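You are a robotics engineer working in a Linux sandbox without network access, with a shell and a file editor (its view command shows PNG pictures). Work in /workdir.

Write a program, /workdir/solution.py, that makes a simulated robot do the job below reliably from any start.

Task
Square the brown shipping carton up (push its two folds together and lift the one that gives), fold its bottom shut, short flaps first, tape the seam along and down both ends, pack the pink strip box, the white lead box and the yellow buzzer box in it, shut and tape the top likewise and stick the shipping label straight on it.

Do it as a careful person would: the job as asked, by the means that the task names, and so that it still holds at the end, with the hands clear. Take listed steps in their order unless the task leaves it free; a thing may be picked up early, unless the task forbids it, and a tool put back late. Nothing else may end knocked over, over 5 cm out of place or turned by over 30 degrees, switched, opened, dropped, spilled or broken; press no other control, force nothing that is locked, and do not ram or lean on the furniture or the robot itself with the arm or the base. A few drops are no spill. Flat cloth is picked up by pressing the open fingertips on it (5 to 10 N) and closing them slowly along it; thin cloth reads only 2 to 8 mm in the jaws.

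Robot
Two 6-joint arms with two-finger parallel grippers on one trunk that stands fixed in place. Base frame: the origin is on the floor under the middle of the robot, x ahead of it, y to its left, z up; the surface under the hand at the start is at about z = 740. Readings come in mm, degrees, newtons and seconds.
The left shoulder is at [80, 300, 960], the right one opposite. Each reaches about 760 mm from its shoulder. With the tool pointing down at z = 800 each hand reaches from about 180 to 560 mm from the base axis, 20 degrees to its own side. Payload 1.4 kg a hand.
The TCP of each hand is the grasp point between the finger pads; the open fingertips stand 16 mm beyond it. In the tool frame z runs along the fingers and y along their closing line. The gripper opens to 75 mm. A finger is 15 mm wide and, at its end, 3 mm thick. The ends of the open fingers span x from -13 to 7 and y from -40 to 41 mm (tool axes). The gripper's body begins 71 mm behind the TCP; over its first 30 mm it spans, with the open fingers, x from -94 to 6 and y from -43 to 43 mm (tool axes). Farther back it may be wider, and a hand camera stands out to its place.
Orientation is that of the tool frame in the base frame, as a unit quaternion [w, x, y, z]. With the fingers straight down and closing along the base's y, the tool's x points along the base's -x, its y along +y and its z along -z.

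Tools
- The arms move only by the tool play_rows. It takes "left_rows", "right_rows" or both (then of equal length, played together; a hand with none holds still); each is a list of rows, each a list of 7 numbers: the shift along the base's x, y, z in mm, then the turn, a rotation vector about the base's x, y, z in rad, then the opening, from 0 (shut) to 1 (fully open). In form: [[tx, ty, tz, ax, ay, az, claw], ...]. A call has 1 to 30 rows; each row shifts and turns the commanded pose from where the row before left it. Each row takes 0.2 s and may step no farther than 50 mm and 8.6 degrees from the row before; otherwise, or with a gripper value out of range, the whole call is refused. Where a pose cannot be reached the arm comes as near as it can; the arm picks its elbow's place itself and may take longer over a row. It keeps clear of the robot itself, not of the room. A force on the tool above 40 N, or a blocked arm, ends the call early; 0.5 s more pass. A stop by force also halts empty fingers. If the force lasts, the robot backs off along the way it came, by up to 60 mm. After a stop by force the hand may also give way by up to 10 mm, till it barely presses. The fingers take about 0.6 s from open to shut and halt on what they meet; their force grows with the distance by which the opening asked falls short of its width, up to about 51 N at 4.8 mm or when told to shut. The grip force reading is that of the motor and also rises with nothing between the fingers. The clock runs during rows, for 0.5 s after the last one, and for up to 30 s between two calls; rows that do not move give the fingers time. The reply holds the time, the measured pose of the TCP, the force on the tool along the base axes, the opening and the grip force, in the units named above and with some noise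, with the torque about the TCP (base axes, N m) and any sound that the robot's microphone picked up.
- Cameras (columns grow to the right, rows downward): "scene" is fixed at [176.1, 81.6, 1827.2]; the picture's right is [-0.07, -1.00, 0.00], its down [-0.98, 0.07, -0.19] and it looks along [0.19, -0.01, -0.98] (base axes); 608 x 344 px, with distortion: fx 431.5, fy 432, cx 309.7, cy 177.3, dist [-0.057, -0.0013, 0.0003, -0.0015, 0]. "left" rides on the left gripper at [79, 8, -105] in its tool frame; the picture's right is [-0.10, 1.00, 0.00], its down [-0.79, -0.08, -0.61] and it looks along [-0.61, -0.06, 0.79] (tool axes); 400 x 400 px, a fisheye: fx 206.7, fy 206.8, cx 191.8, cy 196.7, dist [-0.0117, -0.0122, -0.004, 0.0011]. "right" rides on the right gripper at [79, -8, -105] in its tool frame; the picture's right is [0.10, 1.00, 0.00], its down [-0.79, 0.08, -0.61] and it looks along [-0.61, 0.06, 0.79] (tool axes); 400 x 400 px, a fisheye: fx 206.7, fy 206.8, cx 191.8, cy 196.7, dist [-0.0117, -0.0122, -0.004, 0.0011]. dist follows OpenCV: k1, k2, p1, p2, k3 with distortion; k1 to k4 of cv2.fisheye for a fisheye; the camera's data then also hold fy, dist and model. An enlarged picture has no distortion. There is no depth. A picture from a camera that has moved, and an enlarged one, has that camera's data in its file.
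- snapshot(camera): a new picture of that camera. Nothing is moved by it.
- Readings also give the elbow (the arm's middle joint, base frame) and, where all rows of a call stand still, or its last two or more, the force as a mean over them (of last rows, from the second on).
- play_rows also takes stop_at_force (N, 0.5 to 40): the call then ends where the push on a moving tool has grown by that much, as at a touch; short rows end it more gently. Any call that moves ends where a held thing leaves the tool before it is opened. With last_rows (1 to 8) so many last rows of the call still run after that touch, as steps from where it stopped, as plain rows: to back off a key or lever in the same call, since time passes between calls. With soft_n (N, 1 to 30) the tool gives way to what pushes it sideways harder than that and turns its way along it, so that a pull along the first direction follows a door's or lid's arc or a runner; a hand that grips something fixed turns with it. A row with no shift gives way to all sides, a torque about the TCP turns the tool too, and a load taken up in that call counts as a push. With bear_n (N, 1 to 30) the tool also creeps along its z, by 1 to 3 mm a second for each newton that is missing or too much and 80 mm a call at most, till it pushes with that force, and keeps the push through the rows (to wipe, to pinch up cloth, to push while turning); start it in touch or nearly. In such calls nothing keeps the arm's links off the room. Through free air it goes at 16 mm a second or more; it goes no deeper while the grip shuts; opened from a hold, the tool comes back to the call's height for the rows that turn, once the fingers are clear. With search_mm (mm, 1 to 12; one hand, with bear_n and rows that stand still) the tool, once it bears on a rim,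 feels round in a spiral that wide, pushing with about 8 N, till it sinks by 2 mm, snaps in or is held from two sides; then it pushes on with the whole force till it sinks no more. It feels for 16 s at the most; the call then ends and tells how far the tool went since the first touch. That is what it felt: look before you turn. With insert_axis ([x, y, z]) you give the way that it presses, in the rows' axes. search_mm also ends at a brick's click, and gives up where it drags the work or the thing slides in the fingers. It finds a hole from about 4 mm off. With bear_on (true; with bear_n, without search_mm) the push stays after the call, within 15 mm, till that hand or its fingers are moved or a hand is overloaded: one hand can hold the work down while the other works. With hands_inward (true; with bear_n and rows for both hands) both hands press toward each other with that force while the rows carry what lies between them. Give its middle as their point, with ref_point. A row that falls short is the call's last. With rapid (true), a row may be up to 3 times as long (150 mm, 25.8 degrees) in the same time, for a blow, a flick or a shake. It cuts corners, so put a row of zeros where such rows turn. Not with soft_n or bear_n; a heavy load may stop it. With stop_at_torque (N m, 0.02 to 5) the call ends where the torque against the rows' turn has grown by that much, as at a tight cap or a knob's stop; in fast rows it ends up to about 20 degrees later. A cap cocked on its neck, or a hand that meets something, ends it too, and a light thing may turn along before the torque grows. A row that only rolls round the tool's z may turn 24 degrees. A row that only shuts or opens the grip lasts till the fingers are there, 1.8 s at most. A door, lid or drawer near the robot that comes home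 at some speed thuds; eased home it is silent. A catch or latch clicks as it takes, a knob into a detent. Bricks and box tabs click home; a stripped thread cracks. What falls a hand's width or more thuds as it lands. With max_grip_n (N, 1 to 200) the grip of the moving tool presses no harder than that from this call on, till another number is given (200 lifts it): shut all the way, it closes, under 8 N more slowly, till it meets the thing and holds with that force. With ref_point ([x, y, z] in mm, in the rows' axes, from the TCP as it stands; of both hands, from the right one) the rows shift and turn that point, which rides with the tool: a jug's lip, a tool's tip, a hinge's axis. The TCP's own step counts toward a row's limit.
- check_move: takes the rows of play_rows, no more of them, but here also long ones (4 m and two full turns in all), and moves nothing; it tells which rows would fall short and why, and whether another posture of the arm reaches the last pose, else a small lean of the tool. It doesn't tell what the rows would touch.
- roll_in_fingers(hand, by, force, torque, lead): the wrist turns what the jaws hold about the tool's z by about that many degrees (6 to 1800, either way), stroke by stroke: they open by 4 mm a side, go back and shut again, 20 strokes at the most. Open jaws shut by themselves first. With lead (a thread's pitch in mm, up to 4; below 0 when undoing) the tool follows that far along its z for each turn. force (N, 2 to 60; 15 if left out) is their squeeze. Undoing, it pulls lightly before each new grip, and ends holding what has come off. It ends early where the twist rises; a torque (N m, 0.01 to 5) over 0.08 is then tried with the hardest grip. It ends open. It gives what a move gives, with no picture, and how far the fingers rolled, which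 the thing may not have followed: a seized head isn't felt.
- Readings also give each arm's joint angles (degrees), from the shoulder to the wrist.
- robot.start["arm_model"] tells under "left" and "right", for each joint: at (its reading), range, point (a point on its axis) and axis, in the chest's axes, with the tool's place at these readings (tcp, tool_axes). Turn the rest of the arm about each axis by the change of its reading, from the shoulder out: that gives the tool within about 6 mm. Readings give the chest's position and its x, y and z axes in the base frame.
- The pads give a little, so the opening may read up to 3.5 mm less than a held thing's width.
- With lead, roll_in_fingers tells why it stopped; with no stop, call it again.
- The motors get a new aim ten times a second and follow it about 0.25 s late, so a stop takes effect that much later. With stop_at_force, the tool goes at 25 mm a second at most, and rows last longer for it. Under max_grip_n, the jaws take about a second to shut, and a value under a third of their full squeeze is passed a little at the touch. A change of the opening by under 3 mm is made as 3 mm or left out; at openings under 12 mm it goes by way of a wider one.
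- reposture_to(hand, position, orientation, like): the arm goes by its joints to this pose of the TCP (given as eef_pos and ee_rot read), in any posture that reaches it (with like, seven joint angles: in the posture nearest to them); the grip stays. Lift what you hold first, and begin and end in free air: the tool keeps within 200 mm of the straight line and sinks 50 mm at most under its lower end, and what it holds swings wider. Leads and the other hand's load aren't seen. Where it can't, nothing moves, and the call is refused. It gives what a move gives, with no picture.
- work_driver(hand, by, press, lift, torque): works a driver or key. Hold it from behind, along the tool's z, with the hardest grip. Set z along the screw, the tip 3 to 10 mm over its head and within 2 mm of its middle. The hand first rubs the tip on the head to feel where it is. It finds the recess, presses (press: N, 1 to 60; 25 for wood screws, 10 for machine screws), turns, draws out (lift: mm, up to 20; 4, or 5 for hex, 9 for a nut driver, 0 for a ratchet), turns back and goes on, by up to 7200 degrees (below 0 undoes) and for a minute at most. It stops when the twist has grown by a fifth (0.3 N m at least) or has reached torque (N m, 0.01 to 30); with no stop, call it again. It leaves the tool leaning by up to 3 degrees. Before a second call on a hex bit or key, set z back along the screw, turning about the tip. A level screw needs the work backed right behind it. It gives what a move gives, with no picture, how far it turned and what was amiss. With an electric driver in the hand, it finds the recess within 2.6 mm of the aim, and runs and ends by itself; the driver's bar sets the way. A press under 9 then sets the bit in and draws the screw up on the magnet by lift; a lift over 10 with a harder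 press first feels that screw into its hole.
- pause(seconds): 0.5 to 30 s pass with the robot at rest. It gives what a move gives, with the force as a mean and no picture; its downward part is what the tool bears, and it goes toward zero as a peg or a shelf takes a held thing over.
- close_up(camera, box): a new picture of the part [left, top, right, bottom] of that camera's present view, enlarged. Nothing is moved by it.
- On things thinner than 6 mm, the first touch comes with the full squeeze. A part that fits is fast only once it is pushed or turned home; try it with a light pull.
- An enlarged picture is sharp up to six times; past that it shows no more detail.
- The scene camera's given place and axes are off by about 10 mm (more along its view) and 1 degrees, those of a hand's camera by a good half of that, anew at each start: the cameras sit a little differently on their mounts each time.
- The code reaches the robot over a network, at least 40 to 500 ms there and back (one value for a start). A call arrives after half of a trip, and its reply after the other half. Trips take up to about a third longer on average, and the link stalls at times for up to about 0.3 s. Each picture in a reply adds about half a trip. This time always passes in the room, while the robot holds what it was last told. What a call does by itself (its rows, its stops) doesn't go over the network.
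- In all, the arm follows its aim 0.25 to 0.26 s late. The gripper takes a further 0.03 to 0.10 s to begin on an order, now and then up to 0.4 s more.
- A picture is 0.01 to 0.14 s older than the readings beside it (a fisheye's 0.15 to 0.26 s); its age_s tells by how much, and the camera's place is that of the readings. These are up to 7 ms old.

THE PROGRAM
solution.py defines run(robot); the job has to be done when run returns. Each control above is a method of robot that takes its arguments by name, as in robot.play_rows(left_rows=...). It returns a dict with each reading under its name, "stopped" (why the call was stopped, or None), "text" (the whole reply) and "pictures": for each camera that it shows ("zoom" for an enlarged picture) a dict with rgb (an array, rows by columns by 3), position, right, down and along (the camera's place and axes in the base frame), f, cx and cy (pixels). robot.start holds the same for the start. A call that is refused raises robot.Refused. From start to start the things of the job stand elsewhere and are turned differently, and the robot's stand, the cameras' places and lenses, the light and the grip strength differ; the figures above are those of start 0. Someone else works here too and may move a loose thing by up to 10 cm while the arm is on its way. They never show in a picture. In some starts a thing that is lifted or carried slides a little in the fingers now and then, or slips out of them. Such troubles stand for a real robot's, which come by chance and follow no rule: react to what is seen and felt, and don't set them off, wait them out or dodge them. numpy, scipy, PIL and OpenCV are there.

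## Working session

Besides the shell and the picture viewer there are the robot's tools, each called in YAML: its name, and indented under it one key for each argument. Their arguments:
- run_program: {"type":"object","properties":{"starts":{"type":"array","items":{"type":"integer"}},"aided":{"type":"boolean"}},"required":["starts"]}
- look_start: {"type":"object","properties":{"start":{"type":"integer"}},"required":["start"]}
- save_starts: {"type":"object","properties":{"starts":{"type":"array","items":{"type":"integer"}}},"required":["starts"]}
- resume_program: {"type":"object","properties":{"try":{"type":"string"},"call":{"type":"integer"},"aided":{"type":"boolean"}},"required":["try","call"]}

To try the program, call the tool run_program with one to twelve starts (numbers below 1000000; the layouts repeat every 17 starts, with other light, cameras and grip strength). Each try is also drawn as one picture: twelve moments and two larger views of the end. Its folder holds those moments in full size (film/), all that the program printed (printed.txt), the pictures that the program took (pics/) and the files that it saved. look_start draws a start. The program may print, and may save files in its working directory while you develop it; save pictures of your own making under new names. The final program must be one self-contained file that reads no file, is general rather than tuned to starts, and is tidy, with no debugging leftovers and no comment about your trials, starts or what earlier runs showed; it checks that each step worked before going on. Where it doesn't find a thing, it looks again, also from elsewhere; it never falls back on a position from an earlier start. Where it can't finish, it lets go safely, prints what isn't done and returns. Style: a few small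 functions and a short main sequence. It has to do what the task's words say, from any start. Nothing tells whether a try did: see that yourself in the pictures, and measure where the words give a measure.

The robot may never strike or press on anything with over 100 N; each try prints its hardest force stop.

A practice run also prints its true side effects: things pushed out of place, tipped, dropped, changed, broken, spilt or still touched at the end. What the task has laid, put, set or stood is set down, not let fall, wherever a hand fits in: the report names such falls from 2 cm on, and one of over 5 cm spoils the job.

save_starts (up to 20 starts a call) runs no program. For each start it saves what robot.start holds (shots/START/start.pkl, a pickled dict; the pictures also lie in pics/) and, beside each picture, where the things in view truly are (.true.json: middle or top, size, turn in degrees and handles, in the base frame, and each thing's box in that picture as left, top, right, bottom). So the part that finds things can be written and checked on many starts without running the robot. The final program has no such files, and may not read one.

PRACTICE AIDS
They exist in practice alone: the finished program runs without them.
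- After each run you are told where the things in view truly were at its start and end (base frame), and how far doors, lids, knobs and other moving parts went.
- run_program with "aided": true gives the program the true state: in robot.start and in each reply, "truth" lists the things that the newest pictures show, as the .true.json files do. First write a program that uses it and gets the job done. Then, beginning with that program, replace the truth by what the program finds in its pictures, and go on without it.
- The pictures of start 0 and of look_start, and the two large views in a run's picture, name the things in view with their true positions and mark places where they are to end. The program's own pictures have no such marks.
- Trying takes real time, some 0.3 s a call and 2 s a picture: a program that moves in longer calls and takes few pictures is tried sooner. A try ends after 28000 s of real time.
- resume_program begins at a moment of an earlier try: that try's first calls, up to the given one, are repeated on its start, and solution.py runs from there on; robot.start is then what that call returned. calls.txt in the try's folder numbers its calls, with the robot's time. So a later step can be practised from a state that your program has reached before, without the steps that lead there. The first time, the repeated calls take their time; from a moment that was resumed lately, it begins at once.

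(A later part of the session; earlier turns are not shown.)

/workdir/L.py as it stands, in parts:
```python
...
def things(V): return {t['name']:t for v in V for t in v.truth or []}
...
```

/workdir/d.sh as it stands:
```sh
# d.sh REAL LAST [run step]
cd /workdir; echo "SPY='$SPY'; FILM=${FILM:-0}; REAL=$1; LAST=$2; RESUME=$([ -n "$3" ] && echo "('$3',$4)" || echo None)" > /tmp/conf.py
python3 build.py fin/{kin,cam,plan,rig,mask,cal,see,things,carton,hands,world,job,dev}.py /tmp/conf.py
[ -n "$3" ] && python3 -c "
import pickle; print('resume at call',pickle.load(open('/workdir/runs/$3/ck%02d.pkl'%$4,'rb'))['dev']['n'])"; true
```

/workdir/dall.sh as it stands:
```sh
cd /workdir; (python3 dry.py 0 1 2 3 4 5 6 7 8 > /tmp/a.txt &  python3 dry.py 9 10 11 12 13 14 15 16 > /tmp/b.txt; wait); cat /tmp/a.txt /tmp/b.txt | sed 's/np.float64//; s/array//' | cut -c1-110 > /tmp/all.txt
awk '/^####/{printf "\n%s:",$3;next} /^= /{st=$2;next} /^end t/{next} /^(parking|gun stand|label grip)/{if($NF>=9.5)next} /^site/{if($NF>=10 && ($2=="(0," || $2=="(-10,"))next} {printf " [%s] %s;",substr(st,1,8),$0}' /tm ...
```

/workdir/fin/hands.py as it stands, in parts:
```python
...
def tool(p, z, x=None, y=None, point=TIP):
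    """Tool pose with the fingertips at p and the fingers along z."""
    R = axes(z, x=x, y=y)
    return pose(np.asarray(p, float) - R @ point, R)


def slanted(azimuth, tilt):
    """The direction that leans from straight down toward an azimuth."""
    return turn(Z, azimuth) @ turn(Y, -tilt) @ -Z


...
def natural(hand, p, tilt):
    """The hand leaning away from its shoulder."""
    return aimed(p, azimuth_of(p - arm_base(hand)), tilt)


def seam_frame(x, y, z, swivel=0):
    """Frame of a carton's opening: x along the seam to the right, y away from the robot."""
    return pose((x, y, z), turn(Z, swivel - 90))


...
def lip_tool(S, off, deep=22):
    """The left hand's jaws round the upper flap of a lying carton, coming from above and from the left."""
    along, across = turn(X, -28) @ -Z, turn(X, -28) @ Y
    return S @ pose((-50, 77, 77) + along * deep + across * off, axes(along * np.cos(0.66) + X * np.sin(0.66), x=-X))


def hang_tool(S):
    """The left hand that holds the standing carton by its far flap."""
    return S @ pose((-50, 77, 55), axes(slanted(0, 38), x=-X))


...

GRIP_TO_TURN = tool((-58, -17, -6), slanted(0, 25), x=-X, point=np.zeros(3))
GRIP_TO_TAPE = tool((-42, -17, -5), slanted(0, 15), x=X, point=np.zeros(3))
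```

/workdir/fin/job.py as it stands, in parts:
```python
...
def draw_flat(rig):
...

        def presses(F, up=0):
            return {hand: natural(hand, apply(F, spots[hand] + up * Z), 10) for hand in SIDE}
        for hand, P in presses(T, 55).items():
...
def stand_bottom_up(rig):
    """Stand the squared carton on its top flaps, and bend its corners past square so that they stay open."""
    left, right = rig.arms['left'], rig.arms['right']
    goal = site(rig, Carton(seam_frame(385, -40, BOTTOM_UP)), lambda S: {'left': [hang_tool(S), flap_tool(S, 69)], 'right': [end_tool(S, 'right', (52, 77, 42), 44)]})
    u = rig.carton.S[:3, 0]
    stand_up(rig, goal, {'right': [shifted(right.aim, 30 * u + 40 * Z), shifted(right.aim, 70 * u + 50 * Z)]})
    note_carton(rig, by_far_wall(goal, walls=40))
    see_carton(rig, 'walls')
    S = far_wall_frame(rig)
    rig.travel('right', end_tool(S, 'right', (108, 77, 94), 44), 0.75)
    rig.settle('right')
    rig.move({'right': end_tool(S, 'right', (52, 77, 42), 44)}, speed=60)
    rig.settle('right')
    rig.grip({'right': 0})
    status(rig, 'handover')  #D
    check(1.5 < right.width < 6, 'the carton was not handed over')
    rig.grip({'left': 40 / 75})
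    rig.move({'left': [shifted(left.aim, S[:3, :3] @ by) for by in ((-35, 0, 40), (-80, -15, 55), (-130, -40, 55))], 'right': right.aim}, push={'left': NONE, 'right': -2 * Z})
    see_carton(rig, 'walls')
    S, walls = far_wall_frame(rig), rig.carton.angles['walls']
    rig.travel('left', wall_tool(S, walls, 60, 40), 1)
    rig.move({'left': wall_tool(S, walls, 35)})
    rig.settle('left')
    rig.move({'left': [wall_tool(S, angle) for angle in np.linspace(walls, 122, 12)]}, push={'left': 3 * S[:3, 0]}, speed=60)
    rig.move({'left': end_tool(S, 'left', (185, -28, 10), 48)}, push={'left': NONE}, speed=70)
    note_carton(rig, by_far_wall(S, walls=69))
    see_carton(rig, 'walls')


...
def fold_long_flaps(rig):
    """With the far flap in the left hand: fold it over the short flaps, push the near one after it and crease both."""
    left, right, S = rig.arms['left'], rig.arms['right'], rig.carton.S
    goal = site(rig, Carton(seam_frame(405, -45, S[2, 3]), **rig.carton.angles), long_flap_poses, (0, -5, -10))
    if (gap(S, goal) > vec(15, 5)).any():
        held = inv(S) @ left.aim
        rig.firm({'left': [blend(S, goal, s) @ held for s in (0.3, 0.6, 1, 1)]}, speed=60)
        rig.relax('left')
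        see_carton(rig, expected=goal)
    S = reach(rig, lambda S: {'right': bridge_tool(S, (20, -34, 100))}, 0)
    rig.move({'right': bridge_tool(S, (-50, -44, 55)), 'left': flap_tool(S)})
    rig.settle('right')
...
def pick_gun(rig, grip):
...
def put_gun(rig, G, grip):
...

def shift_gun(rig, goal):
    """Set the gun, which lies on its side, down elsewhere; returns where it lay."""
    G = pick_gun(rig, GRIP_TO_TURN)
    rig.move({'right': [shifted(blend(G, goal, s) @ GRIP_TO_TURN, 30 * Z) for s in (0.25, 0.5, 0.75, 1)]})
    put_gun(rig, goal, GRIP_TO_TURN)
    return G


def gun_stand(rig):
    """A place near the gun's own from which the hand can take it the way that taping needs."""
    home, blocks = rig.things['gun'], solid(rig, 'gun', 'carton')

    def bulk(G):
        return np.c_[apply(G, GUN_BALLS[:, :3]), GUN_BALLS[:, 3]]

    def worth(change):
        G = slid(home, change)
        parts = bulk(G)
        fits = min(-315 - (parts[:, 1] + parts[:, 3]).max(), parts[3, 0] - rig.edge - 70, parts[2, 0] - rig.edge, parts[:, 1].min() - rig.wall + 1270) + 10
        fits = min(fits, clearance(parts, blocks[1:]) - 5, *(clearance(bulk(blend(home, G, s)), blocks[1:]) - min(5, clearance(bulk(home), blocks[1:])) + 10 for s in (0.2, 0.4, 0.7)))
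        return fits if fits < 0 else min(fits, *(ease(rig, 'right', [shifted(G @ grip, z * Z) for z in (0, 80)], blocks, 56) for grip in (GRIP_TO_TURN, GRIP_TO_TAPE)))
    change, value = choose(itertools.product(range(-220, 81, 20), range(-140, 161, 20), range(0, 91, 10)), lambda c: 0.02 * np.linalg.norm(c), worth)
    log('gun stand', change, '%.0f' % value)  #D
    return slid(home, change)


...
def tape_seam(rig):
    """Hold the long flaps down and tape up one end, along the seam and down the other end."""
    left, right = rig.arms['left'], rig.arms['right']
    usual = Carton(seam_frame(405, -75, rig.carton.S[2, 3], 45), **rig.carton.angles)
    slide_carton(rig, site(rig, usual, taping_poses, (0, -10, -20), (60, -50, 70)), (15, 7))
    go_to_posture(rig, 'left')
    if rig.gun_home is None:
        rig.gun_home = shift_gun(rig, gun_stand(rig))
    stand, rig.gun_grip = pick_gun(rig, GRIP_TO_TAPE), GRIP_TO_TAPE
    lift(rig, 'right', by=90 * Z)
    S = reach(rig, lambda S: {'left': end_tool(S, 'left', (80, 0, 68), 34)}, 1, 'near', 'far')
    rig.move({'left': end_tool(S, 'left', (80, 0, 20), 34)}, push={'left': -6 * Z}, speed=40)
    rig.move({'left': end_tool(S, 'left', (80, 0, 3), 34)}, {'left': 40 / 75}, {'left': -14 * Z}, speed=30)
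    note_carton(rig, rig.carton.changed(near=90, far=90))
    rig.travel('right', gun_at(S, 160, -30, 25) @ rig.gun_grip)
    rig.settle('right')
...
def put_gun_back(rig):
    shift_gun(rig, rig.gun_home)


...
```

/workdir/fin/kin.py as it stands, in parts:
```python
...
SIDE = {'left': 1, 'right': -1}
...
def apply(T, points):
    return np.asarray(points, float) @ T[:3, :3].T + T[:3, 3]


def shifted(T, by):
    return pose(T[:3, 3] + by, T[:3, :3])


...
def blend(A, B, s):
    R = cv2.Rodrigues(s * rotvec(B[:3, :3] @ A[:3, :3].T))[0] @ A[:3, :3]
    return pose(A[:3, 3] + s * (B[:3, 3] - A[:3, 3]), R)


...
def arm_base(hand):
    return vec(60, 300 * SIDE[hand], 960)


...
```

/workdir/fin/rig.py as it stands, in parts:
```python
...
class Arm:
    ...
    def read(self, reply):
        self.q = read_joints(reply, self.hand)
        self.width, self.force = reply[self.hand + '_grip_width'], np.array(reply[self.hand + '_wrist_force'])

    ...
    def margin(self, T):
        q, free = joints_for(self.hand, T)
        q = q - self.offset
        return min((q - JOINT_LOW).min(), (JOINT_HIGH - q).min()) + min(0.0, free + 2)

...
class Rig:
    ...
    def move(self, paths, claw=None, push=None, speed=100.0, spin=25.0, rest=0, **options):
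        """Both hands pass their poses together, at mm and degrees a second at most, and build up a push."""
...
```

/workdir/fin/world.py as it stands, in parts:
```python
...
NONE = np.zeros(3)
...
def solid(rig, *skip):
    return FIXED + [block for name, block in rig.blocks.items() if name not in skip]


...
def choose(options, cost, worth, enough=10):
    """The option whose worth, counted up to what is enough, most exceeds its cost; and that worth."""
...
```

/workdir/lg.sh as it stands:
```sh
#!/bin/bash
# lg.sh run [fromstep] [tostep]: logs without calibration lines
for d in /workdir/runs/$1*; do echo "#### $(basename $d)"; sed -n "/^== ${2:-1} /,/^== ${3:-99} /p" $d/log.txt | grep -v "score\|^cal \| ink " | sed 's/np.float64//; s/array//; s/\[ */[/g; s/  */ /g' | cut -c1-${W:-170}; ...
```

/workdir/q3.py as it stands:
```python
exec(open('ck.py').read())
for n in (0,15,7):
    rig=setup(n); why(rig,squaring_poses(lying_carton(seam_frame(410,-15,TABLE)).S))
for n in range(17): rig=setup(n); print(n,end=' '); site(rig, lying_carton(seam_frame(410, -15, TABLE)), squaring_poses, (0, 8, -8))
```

```bash
cd /workdir; sed -i 's/pose((-50, 77, 77) + along/pose((-20, 77, 77) + along/; s/pose((-50, 77, 55), axes/pose((-20, 77, 55), axes/' fin/hands.py; sed -i 's/(52, 77, 42), 44/(58, 77, 42), 44/g; s/(108, 77, 94), 44/(114, 77, 94), 44/' fin/job.py; sed -i 's/seam_frame(410, -15, TABLE)), squaring_poses, (0, 8, -8)/seam_frame(400, -35, TABLE, 5)), squaring_poses, (0, 7, -7, 14)/' fin/job.py q3.py; sed -i 's/seam_frame(410, -15, TABLE)), squaring_poses, (0, 8, -8)/seam_frame(400, -35, TABLE, 5)), squaring_poses, (0, 7, -7, 14)/' q3.py; python3 q3.py | tail -17 | tr '\n' ';'
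python3 - <<'EOF'
s=open('/workdir/fin/job.py').read()
s=s.replace("""        def presses(F, up=0):
            return {hand: natural(hand, apply(F, spots[hand] + up * Z), 10) for hand in SIDE}""","""        def presses(F, up=0):
            return {hand: natural(hand, p, np.interp(np.linalg.norm(p - arm_base(hand)), (480, 600), (8, 24))) for hand in SIDE for p in [apply(F, spots[hand] + up * Z)]}""")
s=s.replace("""def shift_gun(rig, goal):
    \"\"\"Set the gun, which lies on its side, down elsewhere; returns where it lay.\"\"\"
    G = pick_gun(rig, GRIP_TO_TURN)
    rig.move({'right': [shifted(blend(G, goal, s) @ GRIP_TO_TURN, 30 * Z) for s in (0.25, 0.5, 0.75, 1)]})
    put_gun(rig, goal, GRIP_TO_TURN)
    return G
""","""def turning_grip(rig, G):
    \"\"\"The grip by which the gun is moved from or to its own place G.\"\"\"
    grips = {tilt: tool((-58, -17, -6), slanted(0, tilt), x=-X, point=NONE) for tilt in range(25, 51, 5)}
    return grips[choose(grips, lambda tilt: 0.1 * tilt, lambda tilt: min(rig.arms['right'].margin(shifted(G @ grips[tilt], z * Z)) for z in (0, 80)))[0]]


def shift_gun(rig, goal, grip):
    \"\"\"Set the gun, which lies on its side, down elsewhere; returns where it lay.\"\"\"
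    G = pick_gun(rig, grip)
    rig.move({'right': [shifted(blend(G, goal, s) @ grip, 30 * Z) for s in (0.25, 0.5, 0.75, 1)]})
    put_gun(rig, goal, grip)
    return G
""")
s=s.replace("for grip in (GRIP_TO_TURN, GRIP_TO_TAPE)))","for grip in (turning, GRIP_TO_TAPE)))")
s=s.replace("""    home, blocks = rig.things['gun'], solid(rig, 'gun', 'carton')
""","""    home, blocks = rig.things['gun'], solid(rig, 'gun', 'carton')
    turning = turning_grip(rig, home)
""")
s=s.replace("shift_gun(rig, gun_stand(rig))","shift_gun(rig, gun_stand(rig), turning_grip(rig, rig.things['gun']))")
s=s.replace("shift_gun(rig, rig.gun_home)","shift_gun(rig, rig.gun_home, turning_grip(rig, rig.gun_home))")
s=s.replace("seam_frame(405, -45, S[2, 3]), **rig.carton.angles), long_flap_poses, (0, -5, -10))","seam_frame(405, -55, S[2, 3]), **rig.carton.angles), long_flap_poses, (0, -5, -10))")
s=s.replace("seam_frame(405, -75, rig.carton.S[2, 3], 45)","seam_frame(390, -70, rig.carton.S[2, 3], 45)")
open('/workdir/fin/job.py','w').write(s)
s=open('/workdir/fin/hands.py').read()
s=s.replace("GRIP_TO_TURN = tool((-58, -17, -6), slanted(0, 25), x=-X, point=np.zeros(3))\n","")
open('/workdir/fin/hands.py','w').write(s)
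EOF
bash dall.sh; bash d.sh 0 99
```

```text
0 site (0, 20, 14) worth 10;1 site (-30, 0, 7) worth 10;2 site (0, 0, 7) worth 10;3 site (10, 0, 7) worth 10;4 site (-40, -20, 0) worth 10;5 site (0, 0, 7) worth 10;6 site (0, 0, 7) worth 10;7 site (-10, -20, 0) worth 10;8 site (0, 0, 7) worth 10;9 site (-60, -20, 0) worth 10;10 site (0, 0, 7) worth 10;11 site (-30, -20, 0) worth 10;12 site (0, 0, 7) worth 10;13 site (-10, 0, 7) worth 10;14 site (0, 0, 7) worth 10;15 site (-80, 0, 0) worth 10;16 site (-10, 0, 7) worth 10;
0: [tape_sea] site (-20, 0, 0) worth 10; [fold_lon] site (10, -20, -5) worth 10; [tape_sea] site (-20, 0, 0) worth 10;
1: [draw_fla] site (-30, 0, 7) worth 10; [tape_sea] site (-20, 0, 0) worth 10; [fold_lon] site (10, -20, -5) worth 10; [tape_sea] site (-20, 20, 0) worth 10;
2: [stand_bo] site (20, 0, 0) worth 10; [tape_sea] site (0, 0, 0) worth 4; [turn_ove] site (10, 20, 0) worth 9; [fold_lon] site (10, -20, -5) worth 10; [tape_sea] site (10, 0, 0) worth 10; [stick_la] label grip (10, 30) 9.21408419980095;
3: [draw_fla] site (10, 0, 7) worth 10; [stand_bo] site (20, 0, 0) worth 10; [tape_sea] site (0, 0, 0) worth -0; [turn_ove] site (20, 40, 0) worth 9; [fold_top] UNREACHABLE left [482. 241. 912.] (([ 11.,  48.,  69.,  89., -66., 118.]), (-1.119983262386043)); [fold_lon] site (10, -20, -5) worth 10; [tape_sea] site (10, 0, 0) worth 10;
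4: [draw_fla] site (-40, -20, 0) worth 10; [fold_lon] site (10, -20, -5) worth 10;
5: [clear_si] parking pink (180, 0, 0, 0) 10 (300, 355, 300) 7; [fold_lon] site (10, -20, -5) worth 10;
6: [fold_lon] site (10, -20, -5) worth 10;
7: [fold_lon] site (10, -20, -5) worth 10;
8: [fold_lon] site (10, -20, -5) worth 10;
9: [draw_fla] site (-60, -20, 0) worth 10; [fold_lon] site (-20, -20, 0) worth 10; [tape_sea] site (-80, 20, -10) worth 10; [turn_ove] site (-40, 0, 0) worth 10; [fold_lon] site (-30, -60, -10) worth 9; [tape_sea] site (-50, 0, -10) worth 10; [stick_la] site (-30, 0, 0) worth 10;
10: [fold_lon] site (10, -20, -5) worth 10;
11: [draw_fla] site (-30, -20, 0) worth 10; [fold_lon] site (10, -20, -5) worth 10;
12: [fold_lon] site (10, -20, -5) worth 10;
13: [fold_lon] site (10, -20, -5) worth 10; [stick_la] label grip (0, 46) 4.752894452272699;
14: [fold_lon] site (10, -20, -5) worth 10;
15: [draw_fla] site (-80, 0, 0) worth 10; [tape_sea] site (-20, 40, 0) worth 10; [turn_ove] site (-30, 0, 0) worth 10; [fold_lon] site (10, -20, -5) worth 10; [stick_la] site (-20, 0, 0) worth 10; [stick_la] UNREACHABLE right [ 370. -147.  925.] (([  7.,  48.,  70.,  94.,  51., -38.]), (-6.121613062652472)); [withdraw] UNREACHABLE right [ 368. -171.  942.] (([  5.,  40.,  74.,  91.,  46., -34.]), (-2.761325470044426));
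16: [fold_lon] site (10, -20, -5) worth 10;
```

run_program:
  starts: [0,1,4,7]
  aided: true

```text
start 0: the program ran to its end; ended at 349 s after 363 calls; force stops 0; side effects: none; picture: runs/103_start0/film.png
truly, at the start (base frame, mm): pink strip box middle [420.0, 270.0, 758.0], turned 171.0 degrees; brown shipping carton inside top [348.0, 84.0, 818.0], turned -87.0 degrees; white lead box middle [317.0, 406.0, 759.0], turned -175.0 degrees; yellow buzzer box middle [477.0, 471.0, 757.0], turned 65.0 degrees; shipping label middle [613.0, -229.0, 815.0], turned -101.0 degrees; brown shipping carton back bottom flap middle [311.0, -68.0, 751.0], turned to 0.0 degrees (shut 90.0, open 0.0); brown shipping carton front bottom flap middle [303.0, 81.0, 742.0], turned to 0.0 degrees (shut 90.0, open 0.0); brown shipping carton left bottom flap middle [306.0, 117.0, 748.0], turned to 0.0 degrees (shut 90.0, open 0.0); brown shipping carton back wall middle [400.0, -64.0, 751.0], turned to 178.0 degrees (shut 90.0, open 0.0); brown shipping carton left wall middle [390.0, 121.0, 748.0], turned to 2.0 degrees (shut 90.0, open 0.0); brown shipping carton back top flap middle [489.0, -59.0, 751.0], turned to 0.0 degrees (shut 90.0, open 0.0); brown shipping carton front top flap middle [481.0, 91.0, 742.0], turned to 0.0 degrees (shut 90.0, open 0.0); brown shipping carton left top flap middle [475.0, 126.0, 748.0], turned to 0.0 degrees (shut 90.0, open 0.0)
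truly, at the end (base frame, mm): brown shipping carton middle [341.0, 165.0, 742.0], turned -76.0 degrees; pink strip box middle [468.0, 373.0, 758.0], turned -178.0 degrees; brown shipping carton inside top [298.0, 154.0, 818.0], turned -76.0 degrees; white lead box middle [317.0, 406.0, 759.0], turned -175.0 degrees; yellow buzzer box middle [477.0, 471.0, 757.0], turned 65.0 degrees; shipping label middle [613.0, -229.0, 815.0], turned -101.0 degrees; brown shipping carton left bottom flap middle [250.0, 179.0, 749.0], turned to -0.5 degrees (shut 90.0, open 0.0); brown shipping carton left wall middle [333.0, 199.0, 748.0], turned to 2.0 degrees (shut 90.0, open 0.0); brown shipping carton right wall middle [385.0, -15.0, 744.0], turned to 2.0 degrees (shut 90.0, open 0.0); brown shipping carton right bottom flap middle [303.0, -35.0, 744.0], turned to 0.1 degrees (shut 90.0, open 0.0); brown shipping carton back wall middle [377.0, 19.0, 751.0], turned to 178.0 degrees (shut 90.0, open 0.0); brown shipping carton front bottom flap middle [255.0, 144.0, 742.0], turned to 0.8 degrees (shut 90.0, open 0.0); brown shipping carton back bottom flap middle [291.0, -2.0, 751.0], turned to 0.2 degrees (shut 90.0, open 0.0); brown shipping carton left top flap middle [415.0, 219.0, 748.0], turned to 0.1 degrees (shut 90.0, open 0.0); brown shipping carton back top flap middle [463.0, 40.0, 751.0], turned to 0.3 degrees (shut 90.0, open 0.0); brown shipping carton front top flap middle [427.0, 186.0, 742.0], turned to 0.1 degrees (shut 90.0, open 0.0)
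truly, parts that move: brown shipping carton back bottom flap turns from 90 (shut) to 0 (open) degrees: 0 at the start, 0 to 0.2 on the way, 0.2 at the end; brown shipping carton front bottom flap turns from 90 (shut) to 0 (open) degrees: 0 at the start, 0 to 1.1 on the way, 0.8 at the end; brown shipping carton left bottom flap turns from 90 (shut) to 0 (open) degrees: 0 at the start, -0.7 to 0 on the way, -0.5 at the end; brown shipping carton back wall turns from 90 (shut) to 0 (open) degrees: 178 at the start, 178 to 178 on the way, 178 at the end; brown shipping carton left wall turns from 90 (shut) to 0 (open) degrees: 2 at the start, 2 to 2 on the way, 2 at the end; brown shipping carton back top flap turns from 90 (shut) to 0 (open) degrees: 0 at the start, 0 to 0.3 on the way, 0.3 at the end; brown shipping carton front top flap turns from 90 (shut) to 0 (open) degrees: 0 at the start, 0 to 0.1 on the way, 0.1 at the end; brown shipping carton left top flap turns from 90 (shut) to 0 (open) degrees: 0 at the start, 0 to 0.1 on the way, 0.1 at the end

start 1: the program ran to its end; ended at 145 s after 112 calls; force stops 0; side effects: none; picture: runs/103_start1/film.png
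truly, at the start (base frame, mm): pink strip box middle [407.0, 228.0, 758.0], turned -69.0 degrees; brown shipping carton inside top [370.0, 24.0, 818.0], turned -85.0 degrees; white lead box middle [398.0, 392.0, 759.0], turned -108.0 degrees; yellow buzzer box middle [522.0, 283.0, 757.0], turned -89.0 degrees; shipping label middle [536.0, -283.0, 815.0], turned -85.0 degrees; brown shipping carton back bottom flap middle [338.0, -129.0, 751.0], turned to 0.0 degrees (shut 90.0, open 0.0); brown shipping carton left bottom flap middle [327.0, 56.0, 748.0], turned to 0.0 degrees (shut 90.0, open 0.0); brown shipping carton left wall middle [412.0, 63.0, 748.0], turned to 2.0 degrees (shut 90.0, open 0.0); brown shipping carton front bottom flap middle [326.0, 21.0, 742.0], turned to 0.0 degrees (shut 90.0, open 0.0); brown shipping carton back wall middle [426.0, -122.0, 751.0], turned to 178.0 degrees (shut 90.0, open 0.0); brown shipping carton left top flap middle [496.0, 69.0, 748.0], turned to 0.0 degrees (shut 90.0, open 0.0); brown shipping carton front top flap middle [503.0, 35.0, 742.0], turned to 0.0 degrees (shut 90.0, open 0.0); brown shipping carton back top flap middle [515.0, -115.0, 751.0], turned to 0.0 degrees (shut 90.0, open 0.0); label feeder middle [562.0, -281.0, 777.0], turned -85.0 degrees
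truly, at the end (base frame, mm): brown shipping carton middle [414.0, 28.0, 742.0], turned -85.0 degrees; pink strip box middle [407.0, 228.0, 758.0], turned -69.0 degrees; brown shipping carton inside top [370.0, 24.0, 818.0], turned -85.0 degrees; white lead box middle [398.0, 392.0, 759.0], turned -108.0 degrees; yellow buzzer box middle [516.0, 404.0, 757.0], turned 1.0 degrees; shipping label middle [536.0, -283.0, 815.0], turned -85.0 degrees; brown shipping carton left top flap middle [496.0, 69.0, 748.0], turned to 0.0 degrees (shut 90.0, open 0.0); brown shipping carton left wall middle [412.0, 63.0, 748.0], turned to 2.0 degrees (shut 90.0, open 0.0); brown shipping carton right bottom flap middle [344.0, -164.0, 744.0], turned to -0.0 degrees (shut 90.0, open 0.0); brown shipping carton front top flap middle [503.0, 35.0, 742.0], turned to 0.0 degrees (shut 90.0, open 0.0); brown shipping carton back bottom flap middle [338.0, -129.0, 751.0], turned to 0.0 degrees (shut 90.0, open 0.0); label feeder middle [562.0, -281.0, 777.0], turned -85.0 degrees; red tape gun middle [537.0, -466.0, 769.0], turned 0.0 degrees; brown shipping carton left bottom flap middle [327.0, 56.0, 748.0], turned to 0.0 degrees (shut 90.0, open 0.0); brown shipping carton back wall middle [426.0, -122.0, 751.0], turned to 178.0 degrees (shut 90.0, open 0.0); brown shipping carton front bottom flap middle [326.0, 21.0, 742.0], turned to 0.0 degrees (shut 90.0, open 0.0)
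truly, parts that move: brown shipping carton back bottom flap turns from 90 (shut) to 0 (open) degrees: 0 at the start, 0 to 0 on the way, 0 at the end; brown shipping carton left bottom flap turns from 90 (shut) to 0 (open) degrees: 0 at the start, 0 to 0 on the way, 0 at the end; brown shipping carton left wall turns from 90 (shut) to 0 (open) degrees: 2 at the start, 2 to 2 on the way, 2 at the end; brown shipping carton front bottom flap turns from 90 (shut) to 0 (open) degrees: 0 at the start, 0 to 0 on the way, 0 at the end; brown shipping carton back wall turns from 90 (shut) to 0 (open) degrees: 178 at the start, 178 to 178 on the way, 178 at the end; brown shipping carton left top flap turns from 90 (shut) to 0 (open) degrees: 0 at the start, 0 to 0 on the way, 0 at the end; brown shipping carton front top flap turns from 90 (shut) to 0 (open) degrees: 0 at the start, 0 to 0 on the way, 0 at the end; brown shipping carton back top flap turns from 90 (shut) to 0 (open) degrees: 0 at the start, 0 to 0 on the way, 0 at the end

start 4: the program ran to its end; ended at 402 s after 258 calls; force stops 0; side effects: ship carton right is still touched; ship carton back is still touched; picture: runs/103_start4/film.png
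truly, at the start (base frame, mm): brown shipping carton middle [352.0, -39.0, 742.0], turned -93.0 degrees; pink strip box middle [332.0, 260.0, 758.0], turned -99.0 degrees; brown shipping carton inside top [307.0, -36.0, 818.0], turned -93.0 degrees; white lead box middle [472.0, 308.0, 759.0], turned -8.0 degrees; yellow buzzer box middle [512.0, 147.0, 757.0], turned 146.0 degrees; shipping label middle [500.0, -328.0, 815.0], turned -99.0 degrees; brown shipping carton back wall middle [343.0, -189.0, 751.0], turned to 178.0 degrees (shut 90.0, open 0.0); brown shipping carton back bottom flap middle [254.0, -184.0, 751.0], turned to 0.0 degrees (shut 90.0, open 0.0); brown shipping carton front bottom flap middle [263.0, -34.0, 742.0], turned to 0.0 degrees (shut 90.0, open 0.0); brown shipping carton left wall middle [354.0, -4.0, 748.0], turned to 2.0 degrees (shut 90.0, open 0.0); brown shipping carton left bottom flap middle [269.0, 1.0, 748.0], turned to 0.0 degrees (shut 90.0, open 0.0); brown shipping carton back top flap middle [432.0, -194.0, 751.0], turned to 0.0 degrees (shut 90.0, open 0.0); brown shipping carton front top flap middle [440.0, -44.0, 742.0], turned to 0.0 degrees (shut 90.0, open 0.0); brown shipping carton left top flap middle [438.0, -9.0, 748.0], turned to 0.0 degrees (shut 90.0, open 0.0); label feeder middle [525.0, -332.0, 777.0], turned -99.0 degrees
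truly, at the end (base frame, mm): brown shipping carton middle [377.0, -41.0, 764.0], turned -76.0 degrees; pink strip box middle [323.0, 405.0, 758.0], turned 2.0 degrees; brown shipping carton inside top [329.0, -37.0, 839.0], turned -76.0 degrees; white lead box middle [467.0, 408.0, 759.0], turned 121.0 degrees; yellow buzzer box middle [547.0, 470.0, 757.0], turned -179.0 degrees; shipping label middle [500.0, -328.0, 815.0], turned -99.0 degrees; brown shipping carton right wall middle [420.0, -217.0, 804.0], turned to 2.0 degrees (shut 90.0, open 0.0); brown shipping carton right bottom flap middle [338.0, -237.0, 803.0], turned to 0.0 degrees (shut 90.0, open 0.0); brown shipping carton back wall middle [412.0, -182.0, 803.0], turned to 178.0 degrees (shut 90.0, open 0.0); brown shipping carton back bottom flap middle [325.0, -204.0, 802.0], turned to 0.0 degrees (shut 90.0, open 0.0); brown shipping carton right top flap middle [503.0, -197.0, 805.0], turned to -0.0 degrees (shut 90.0, open 0.0); brown shipping carton left wall middle [369.0, -7.0, 764.0], turned to 2.0 degrees (shut 90.0, open 0.0); brown shipping carton left bottom flap middle [286.0, -27.0, 763.0], turned to -0.0 degrees (shut 90.0, open 0.0); label feeder middle [525.0, -332.0, 777.0], turned -99.0 degrees; brown shipping carton back top flap middle [498.0, -161.0, 805.0], turned to 0.0 degrees (shut 90.0, open 0.0); brown shipping carton front bottom flap middle [291.0, -63.0, 763.0], turned to 0.4 degrees (shut 90.0, open 0.0)
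truly, parts that move: brown shipping carton back wall turns from 90 (shut) to 0 (open) degrees: 178 at the start, 178 to 178 on the way, 178 at the end; brown shipping carton back bottom flap turns from 90 (shut) to 0 (open) degrees: 0 at the start, 0 to 0 on the way, 0 at the end; brown shipping carton front bottom flap turns from 90 (shut) to 0 (open) degrees: 0 at the start, 0 to 0.4 on the way, 0.4 at the end; brown shipping carton left wall turns from 90 (shut) to 0 (open) degrees: 2 at the start, 2 to 2 on the way, 2 at the end; brown shipping carton left bottom flap turns from 90 (shut) to 0 (open) degrees: 0 at the start, 0 to 0 on the way, -0 at the end; brown shipping carton back top flap turns from 90 (shut) to 0 (open) degrees: 0 at the start, 0 to 0 on the way, 0 at the end; brown shipping carton front top flap turns from 90 (shut) to 0 (open) degrees: 0 at the start, 0 to 0.1 on the way, 0.1 at the end; brown shipping carton left top flap turns from 90 (shut) to 0 (open) degrees: 0 at the start, 0 to 0 on the way, 0 at the end

start 7: the program ran to its end; ended at 335 s after 256 calls; force stops 0; side effects: ship carton right is still touched; ship carton back is still touched; picture: runs/103_start7/film.png
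truly, at the start (base frame, mm): brown shipping carton middle [300.0, 84.0, 742.0], turned -70.0 degrees; pink strip box middle [428.0, 331.0, 758.0], turned -49.0 degrees; brown shipping carton inside top [259.0, 68.0, 818.0], turned -70.0 degrees; white lead box middle [260.0, 283.0, 759.0], turned -154.0 degrees; yellow buzzer box middle [570.0, -63.0, 757.0], turned -151.0 degrees; shipping label middle [524.0, -335.0, 815.0], turned -85.0 degrees; brown shipping carton left top flap middle [368.0, 146.0, 748.0], turned to 0.0 degrees (shut 90.0, open 0.0); brown shipping carton left wall middle [288.0, 116.0, 748.0], turned to 2.0 degrees (shut 90.0, open 0.0); brown shipping carton front top flap middle [384.0, 114.0, 742.0], turned to 0.0 degrees (shut 90.0, open 0.0); red tape gun middle [381.0, -492.0, 769.0], turned 3.0 degrees; brown shipping carton left bottom flap middle [209.0, 87.0, 748.0], turned to 0.0 degrees (shut 90.0, open 0.0); brown shipping carton front bottom flap middle [217.0, 53.0, 742.0], turned to 0.0 degrees (shut 90.0, open 0.0); brown shipping carton back top flap middle [436.0, -26.0, 751.0], turned to 0.0 degrees (shut 90.0, open 0.0); brown shipping carton back wall middle [353.0, -57.0, 751.0], turned to 178.0 degrees (shut 90.0, open 0.0); label feeder middle [550.0, -333.0, 777.0], turned -85.0 degrees; brown shipping carton back bottom flap middle [269.0, -88.0, 751.0], turned to 0.0 degrees (shut 90.0, open 0.0)
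truly, at the end (base frame, mm): brown shipping carton middle [423.0, -44.0, 766.0], turned -79.0 degrees; pink strip box middle [426.0, 399.0, 758.0], turned -1.0 degrees; brown shipping carton inside top [374.0, -37.0, 840.0], turned -79.0 degrees; white lead box middle [263.0, 397.0, 759.0], turned 180.0 degrees; yellow buzzer box middle [574.0, 397.0, 757.0], turned -99.0 degrees; shipping label middle [524.0, -335.0, 815.0], turned -85.0 degrees; brown shipping carton right wall middle [457.0, -221.0, 808.0], turned to 2.0 degrees (shut 90.0, open 0.0); brown shipping carton right bottom flap middle [374.0, -238.0, 807.0], turned to 0.4 degrees (shut 90.0, open 0.0); brown shipping carton back wall middle [450.0, -186.0, 807.0], turned to 178.0 degrees (shut 90.0, open 0.0); brown shipping carton back bottom flap middle [363.0, -203.0, 805.0], turned to -0.0 degrees (shut 90.0, open 0.0); brown shipping carton right top flap middle [541.0, -204.0, 810.0], turned to -0.0 degrees (shut 90.0, open 0.0); brown shipping carton left wall middle [416.0, -9.0, 765.0], turned to 2.0 degrees (shut 90.0, open 0.0); brown shipping carton left bottom flap middle [333.0, -26.0, 763.0], turned to -0.5 degrees (shut 90.0, open 0.0); label feeder middle [550.0, -333.0, 777.0], turned -85.0 degrees; brown shipping carton back top flap middle [537.0, -169.0, 809.0], turned to 0.0 degrees (shut 90.0, open 0.0); brown shipping carton front bottom flap middle [336.0, -61.0, 765.0], turned to 0.9 degrees (shut 90.0, open 0.0)
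truly, parts that move: brown shipping carton left top flap turns from 90 (shut) to 0 (open) degrees: 0 at the start, 0 to 0 on the way, 0 at the end; brown shipping carton left wall turns from 90 (shut) to 0 (open) degrees: 2 at the start, 2 to 2 on the way, 2 at the end; brown shipping carton front top flap turns from 90 (shut) to 0 (open) degrees: 0 at the start, 0 to 0.1 on the way, 0.1 at the end; brown shipping carton left bottom flap turns from 90 (shut) to 0 (open) degrees: 0 at the start, -0.5 to 0 on the way, -0.5 at the end; brown shipping carton front bottom flap turns from 90 (shut) to 0 (open) degrees: 0 at the start, 0 to 0.9 on the way, 0.9 at the end; brown shipping carton back top flap turns from 90 (shut) to 0 (open) degrees: 0 at the start, 0 to 0 on the way, 0 at the end; brown shipping carton back wall turns from 90 (shut) to 0 (open) degrees: 178 at the start, 178 to 178 on the way, 178 at the end; brown shipping carton back bottom flap turns from 90 (shut) to 0 (open) degrees: 0 at the start, 0 to 0 on the way, -0 at the end
```

```bash
cd /workdir; sed -i "s/ | cut -c1-/ | sed 's\/ n=-*[01] f=-*[01] l=-*[01] r=-*[01]\/\/; s\/ legs \\\\[[-01. ]*\\\\]\/\/' | cut -c1-/" lg.sh; ./lg.sh 103_start0 3 | head -14; ./lg.sh 103_start1 1; ./lg.sh 103_start4 3 | head -14; ./lg.sh 103_start7 3 | head -14
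```

```text
#### 103_start0
== 3 square_up call 190 t203
 #11 t212 slr [342.4 -13. 746.2] yaw 8.7 tip 0 w=2 | guess off [2. -0.4] -1
 touch t220 l at [328.2 199.8 753.4] err [-4.2 -0.2 -1.6] 1.0deg F [0. 0. 5.3] w 0.0
 touch t220 r at [380.5 -170.6 763. ] err [-6.1 3.1 -2. ] 1.3deg F [4.2 -1.3 -3.5] w 26.0
LOOSE stopped in row 2 (right hand): the held thing left the tool; the commanded pose is now the measured one
LOOSE stopped in row 2 (right hand): the held thing left the tool; the commanded pose is now the measured one
 squared t234 l at [325.5 197.2 752.6] err [-6.9 -2.9 -2.5] 1.6deg F [-1. 3.6 5.5] w 0.0
 squared t234 r at [394.8 -89.5 942.1] err [21.8 -4. 40.4] 7.2deg F [2.4 -16.2 11.1] w 14.0
 #12 t236 slr [348.6 36.7 846.5] yaw 13.6 tip 33 w=2 | guess off [-16.9 19.8] -5
 #13 t240 slr [335.6 57.2 842. ] yaw 14.9 tip 32 w=2 | guess off [12.2 -16.3] -1
LOOSE stopped in row 3 (right hand): the held thing left the tool; the commanded pose is now the measured one
 #14 t245 slr [328.6 15.3 858.9] yaw 15.9 tip 38 w=2 | guess off [6.8 42.9] -1
LOOSE stopped in row 2 (right hand): the held thing left the tool; the commanded pose is now the measured one
#### 103_start1
== 1 clear_site call 88 t101
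parking pink (180, 0, -10, -12) -5 (360, 490, 0) 10
parking yellow (0, 0, 0, 0) 10 (520, 400, 180) 10
 #1 t126 yellow [527. 280.] 90 err [2.1 -0.2] -1.0 ['s', 'l']
 grip t131 l at [527.4 282.5 770.3] err [0.8 -0.2 -2.7] 0.4deg F [-0.2 -0.1 3.2] w 53.2
 #2 t145 yellow [521. 403.] 1 err [1.3 2. ] -0.1 ['s', 'l']
parking pink (180, 0, -10, -12) -5 (360, 490, 0) 10
FAILED no free place for the boxes call 112
#### 103_start4
== 3 square_up call 182 t304
 #9 t316 slr [312.3 -58.6 746.2] yaw 2.6 tip 0 w=2 | guess off [-3.1 0.2] 1
 touch t330 l at [317.9 150.4 753.5] err [-7.4 0.1 -1.6] 1.4deg F [-1.3 2.9 7.8] w 0.0
 touch t330 r at [333.2 -224.1 763.6] err [-6. 3. -1.5] 1.1deg F [2.8 -4.6 -2.2] w 26.2
 squared t343 l at [319.1 149.4 753.3] err [-6.2 -0.9 -1.7] 2.0deg F [-0.2 6.1 5.7] w 0.0
 squared t343 r at [360.3 -144.2 941.4] err [25.2 -6.3 39.7] 8.0deg F [0.7 -21. 14.1] w 14.7
 #10 t347 slr [327.9 -12.5 845.6] yaw 8.3 tip 33 w=2 | guess off [-18.8 22.9] -6
 #11 t354 slr [315.7 5.5 841.4] yaw 9.9 tip 31 w=2 | guess off [11.7 -12.8] -2
 #12 t359 slr [300.7 -35.3 859.1] yaw 12.0 tip 37 w=2 | guess off [14.8 42.1] -2
 #13 t371 slr [309.9 -58.7 783.5] yaw 12.8 tip 12 w=2 | guess off [-9.4 24.3] -1
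 #14 t380 slr [321.1 -81.7 783.5] yaw 13.4 tip 12 w=2 | guess off [-11.4 23.8] -1
 #15 t390 slr [332.4 -104.4 783. ] yaw 13.3 tip 12 w=2 | guess off [-11.5 23.3] 0
 #16 t400 slr [347.8 -127.8 783.2] yaw 12.8 tip 12 w=2 | guess off [-15.4 23.4] 0
#### 103_start7
== 3 square_up call 184 t259
 #9 t268 slr [338.9 -59.9 746.2] yaw 3.6 tip 0 w=2 | guess off [0.3 1.5] -0
 touch t276 l at [348.8 149.7 754.9] err [0.6 0.1 -0.2] 1.0deg F [0.4 1.8 7.8] w 0.0
 touch t276 r at [362.3 -226.7 763.1] err [-6.4 0.7 -2. ] 1.4deg F [2.3 -4.4 -1.4] w 26.1
 squared t289 l at [349.6 146.3 754.8] err [1.4 -3.4 -0.3] 0.7deg F [0.6 3.4 6.1] w 0.0
 squared t289 r at [374.9 -145.4 941.3] err [11.8 -7. 39.6] 6.5deg F [-1. -19.7 13.9] w 13.9
 #10 t292 slr [347.9 -16.6 847.8] yaw 7.2 tip 34 w=2 | guess off [-13.4 26.5] -4
 #11 t297 slr [341.9 4.1 844.2] yaw 8.8 tip 33 w=2 | guess off [5.7 -17.6] -2
LOOSE stopped in row 3 (right hand): the held thing left the tool; the commanded pose is now the measured one
 #12 t302 slr [335.6 -38.8 861. ] yaw 10.1 tip 39 w=2 | guess off [6. 44.4] -1
 #13 t311 slr [346.4 -61.2 787.4] yaw 11.2 tip 13 w=2 | guess off [-10.9 23.5] -1
 #14 t319 slr [359.7 -83.5 786.1] yaw 11.2 tip 13 w=2 | guess off [-13.5 23.5] 0
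 #15 t326 slr [371.5 -104.3 786.3] yaw 11.6 tip 13 w=2 | guess off [-11.9 21. ] -0
```

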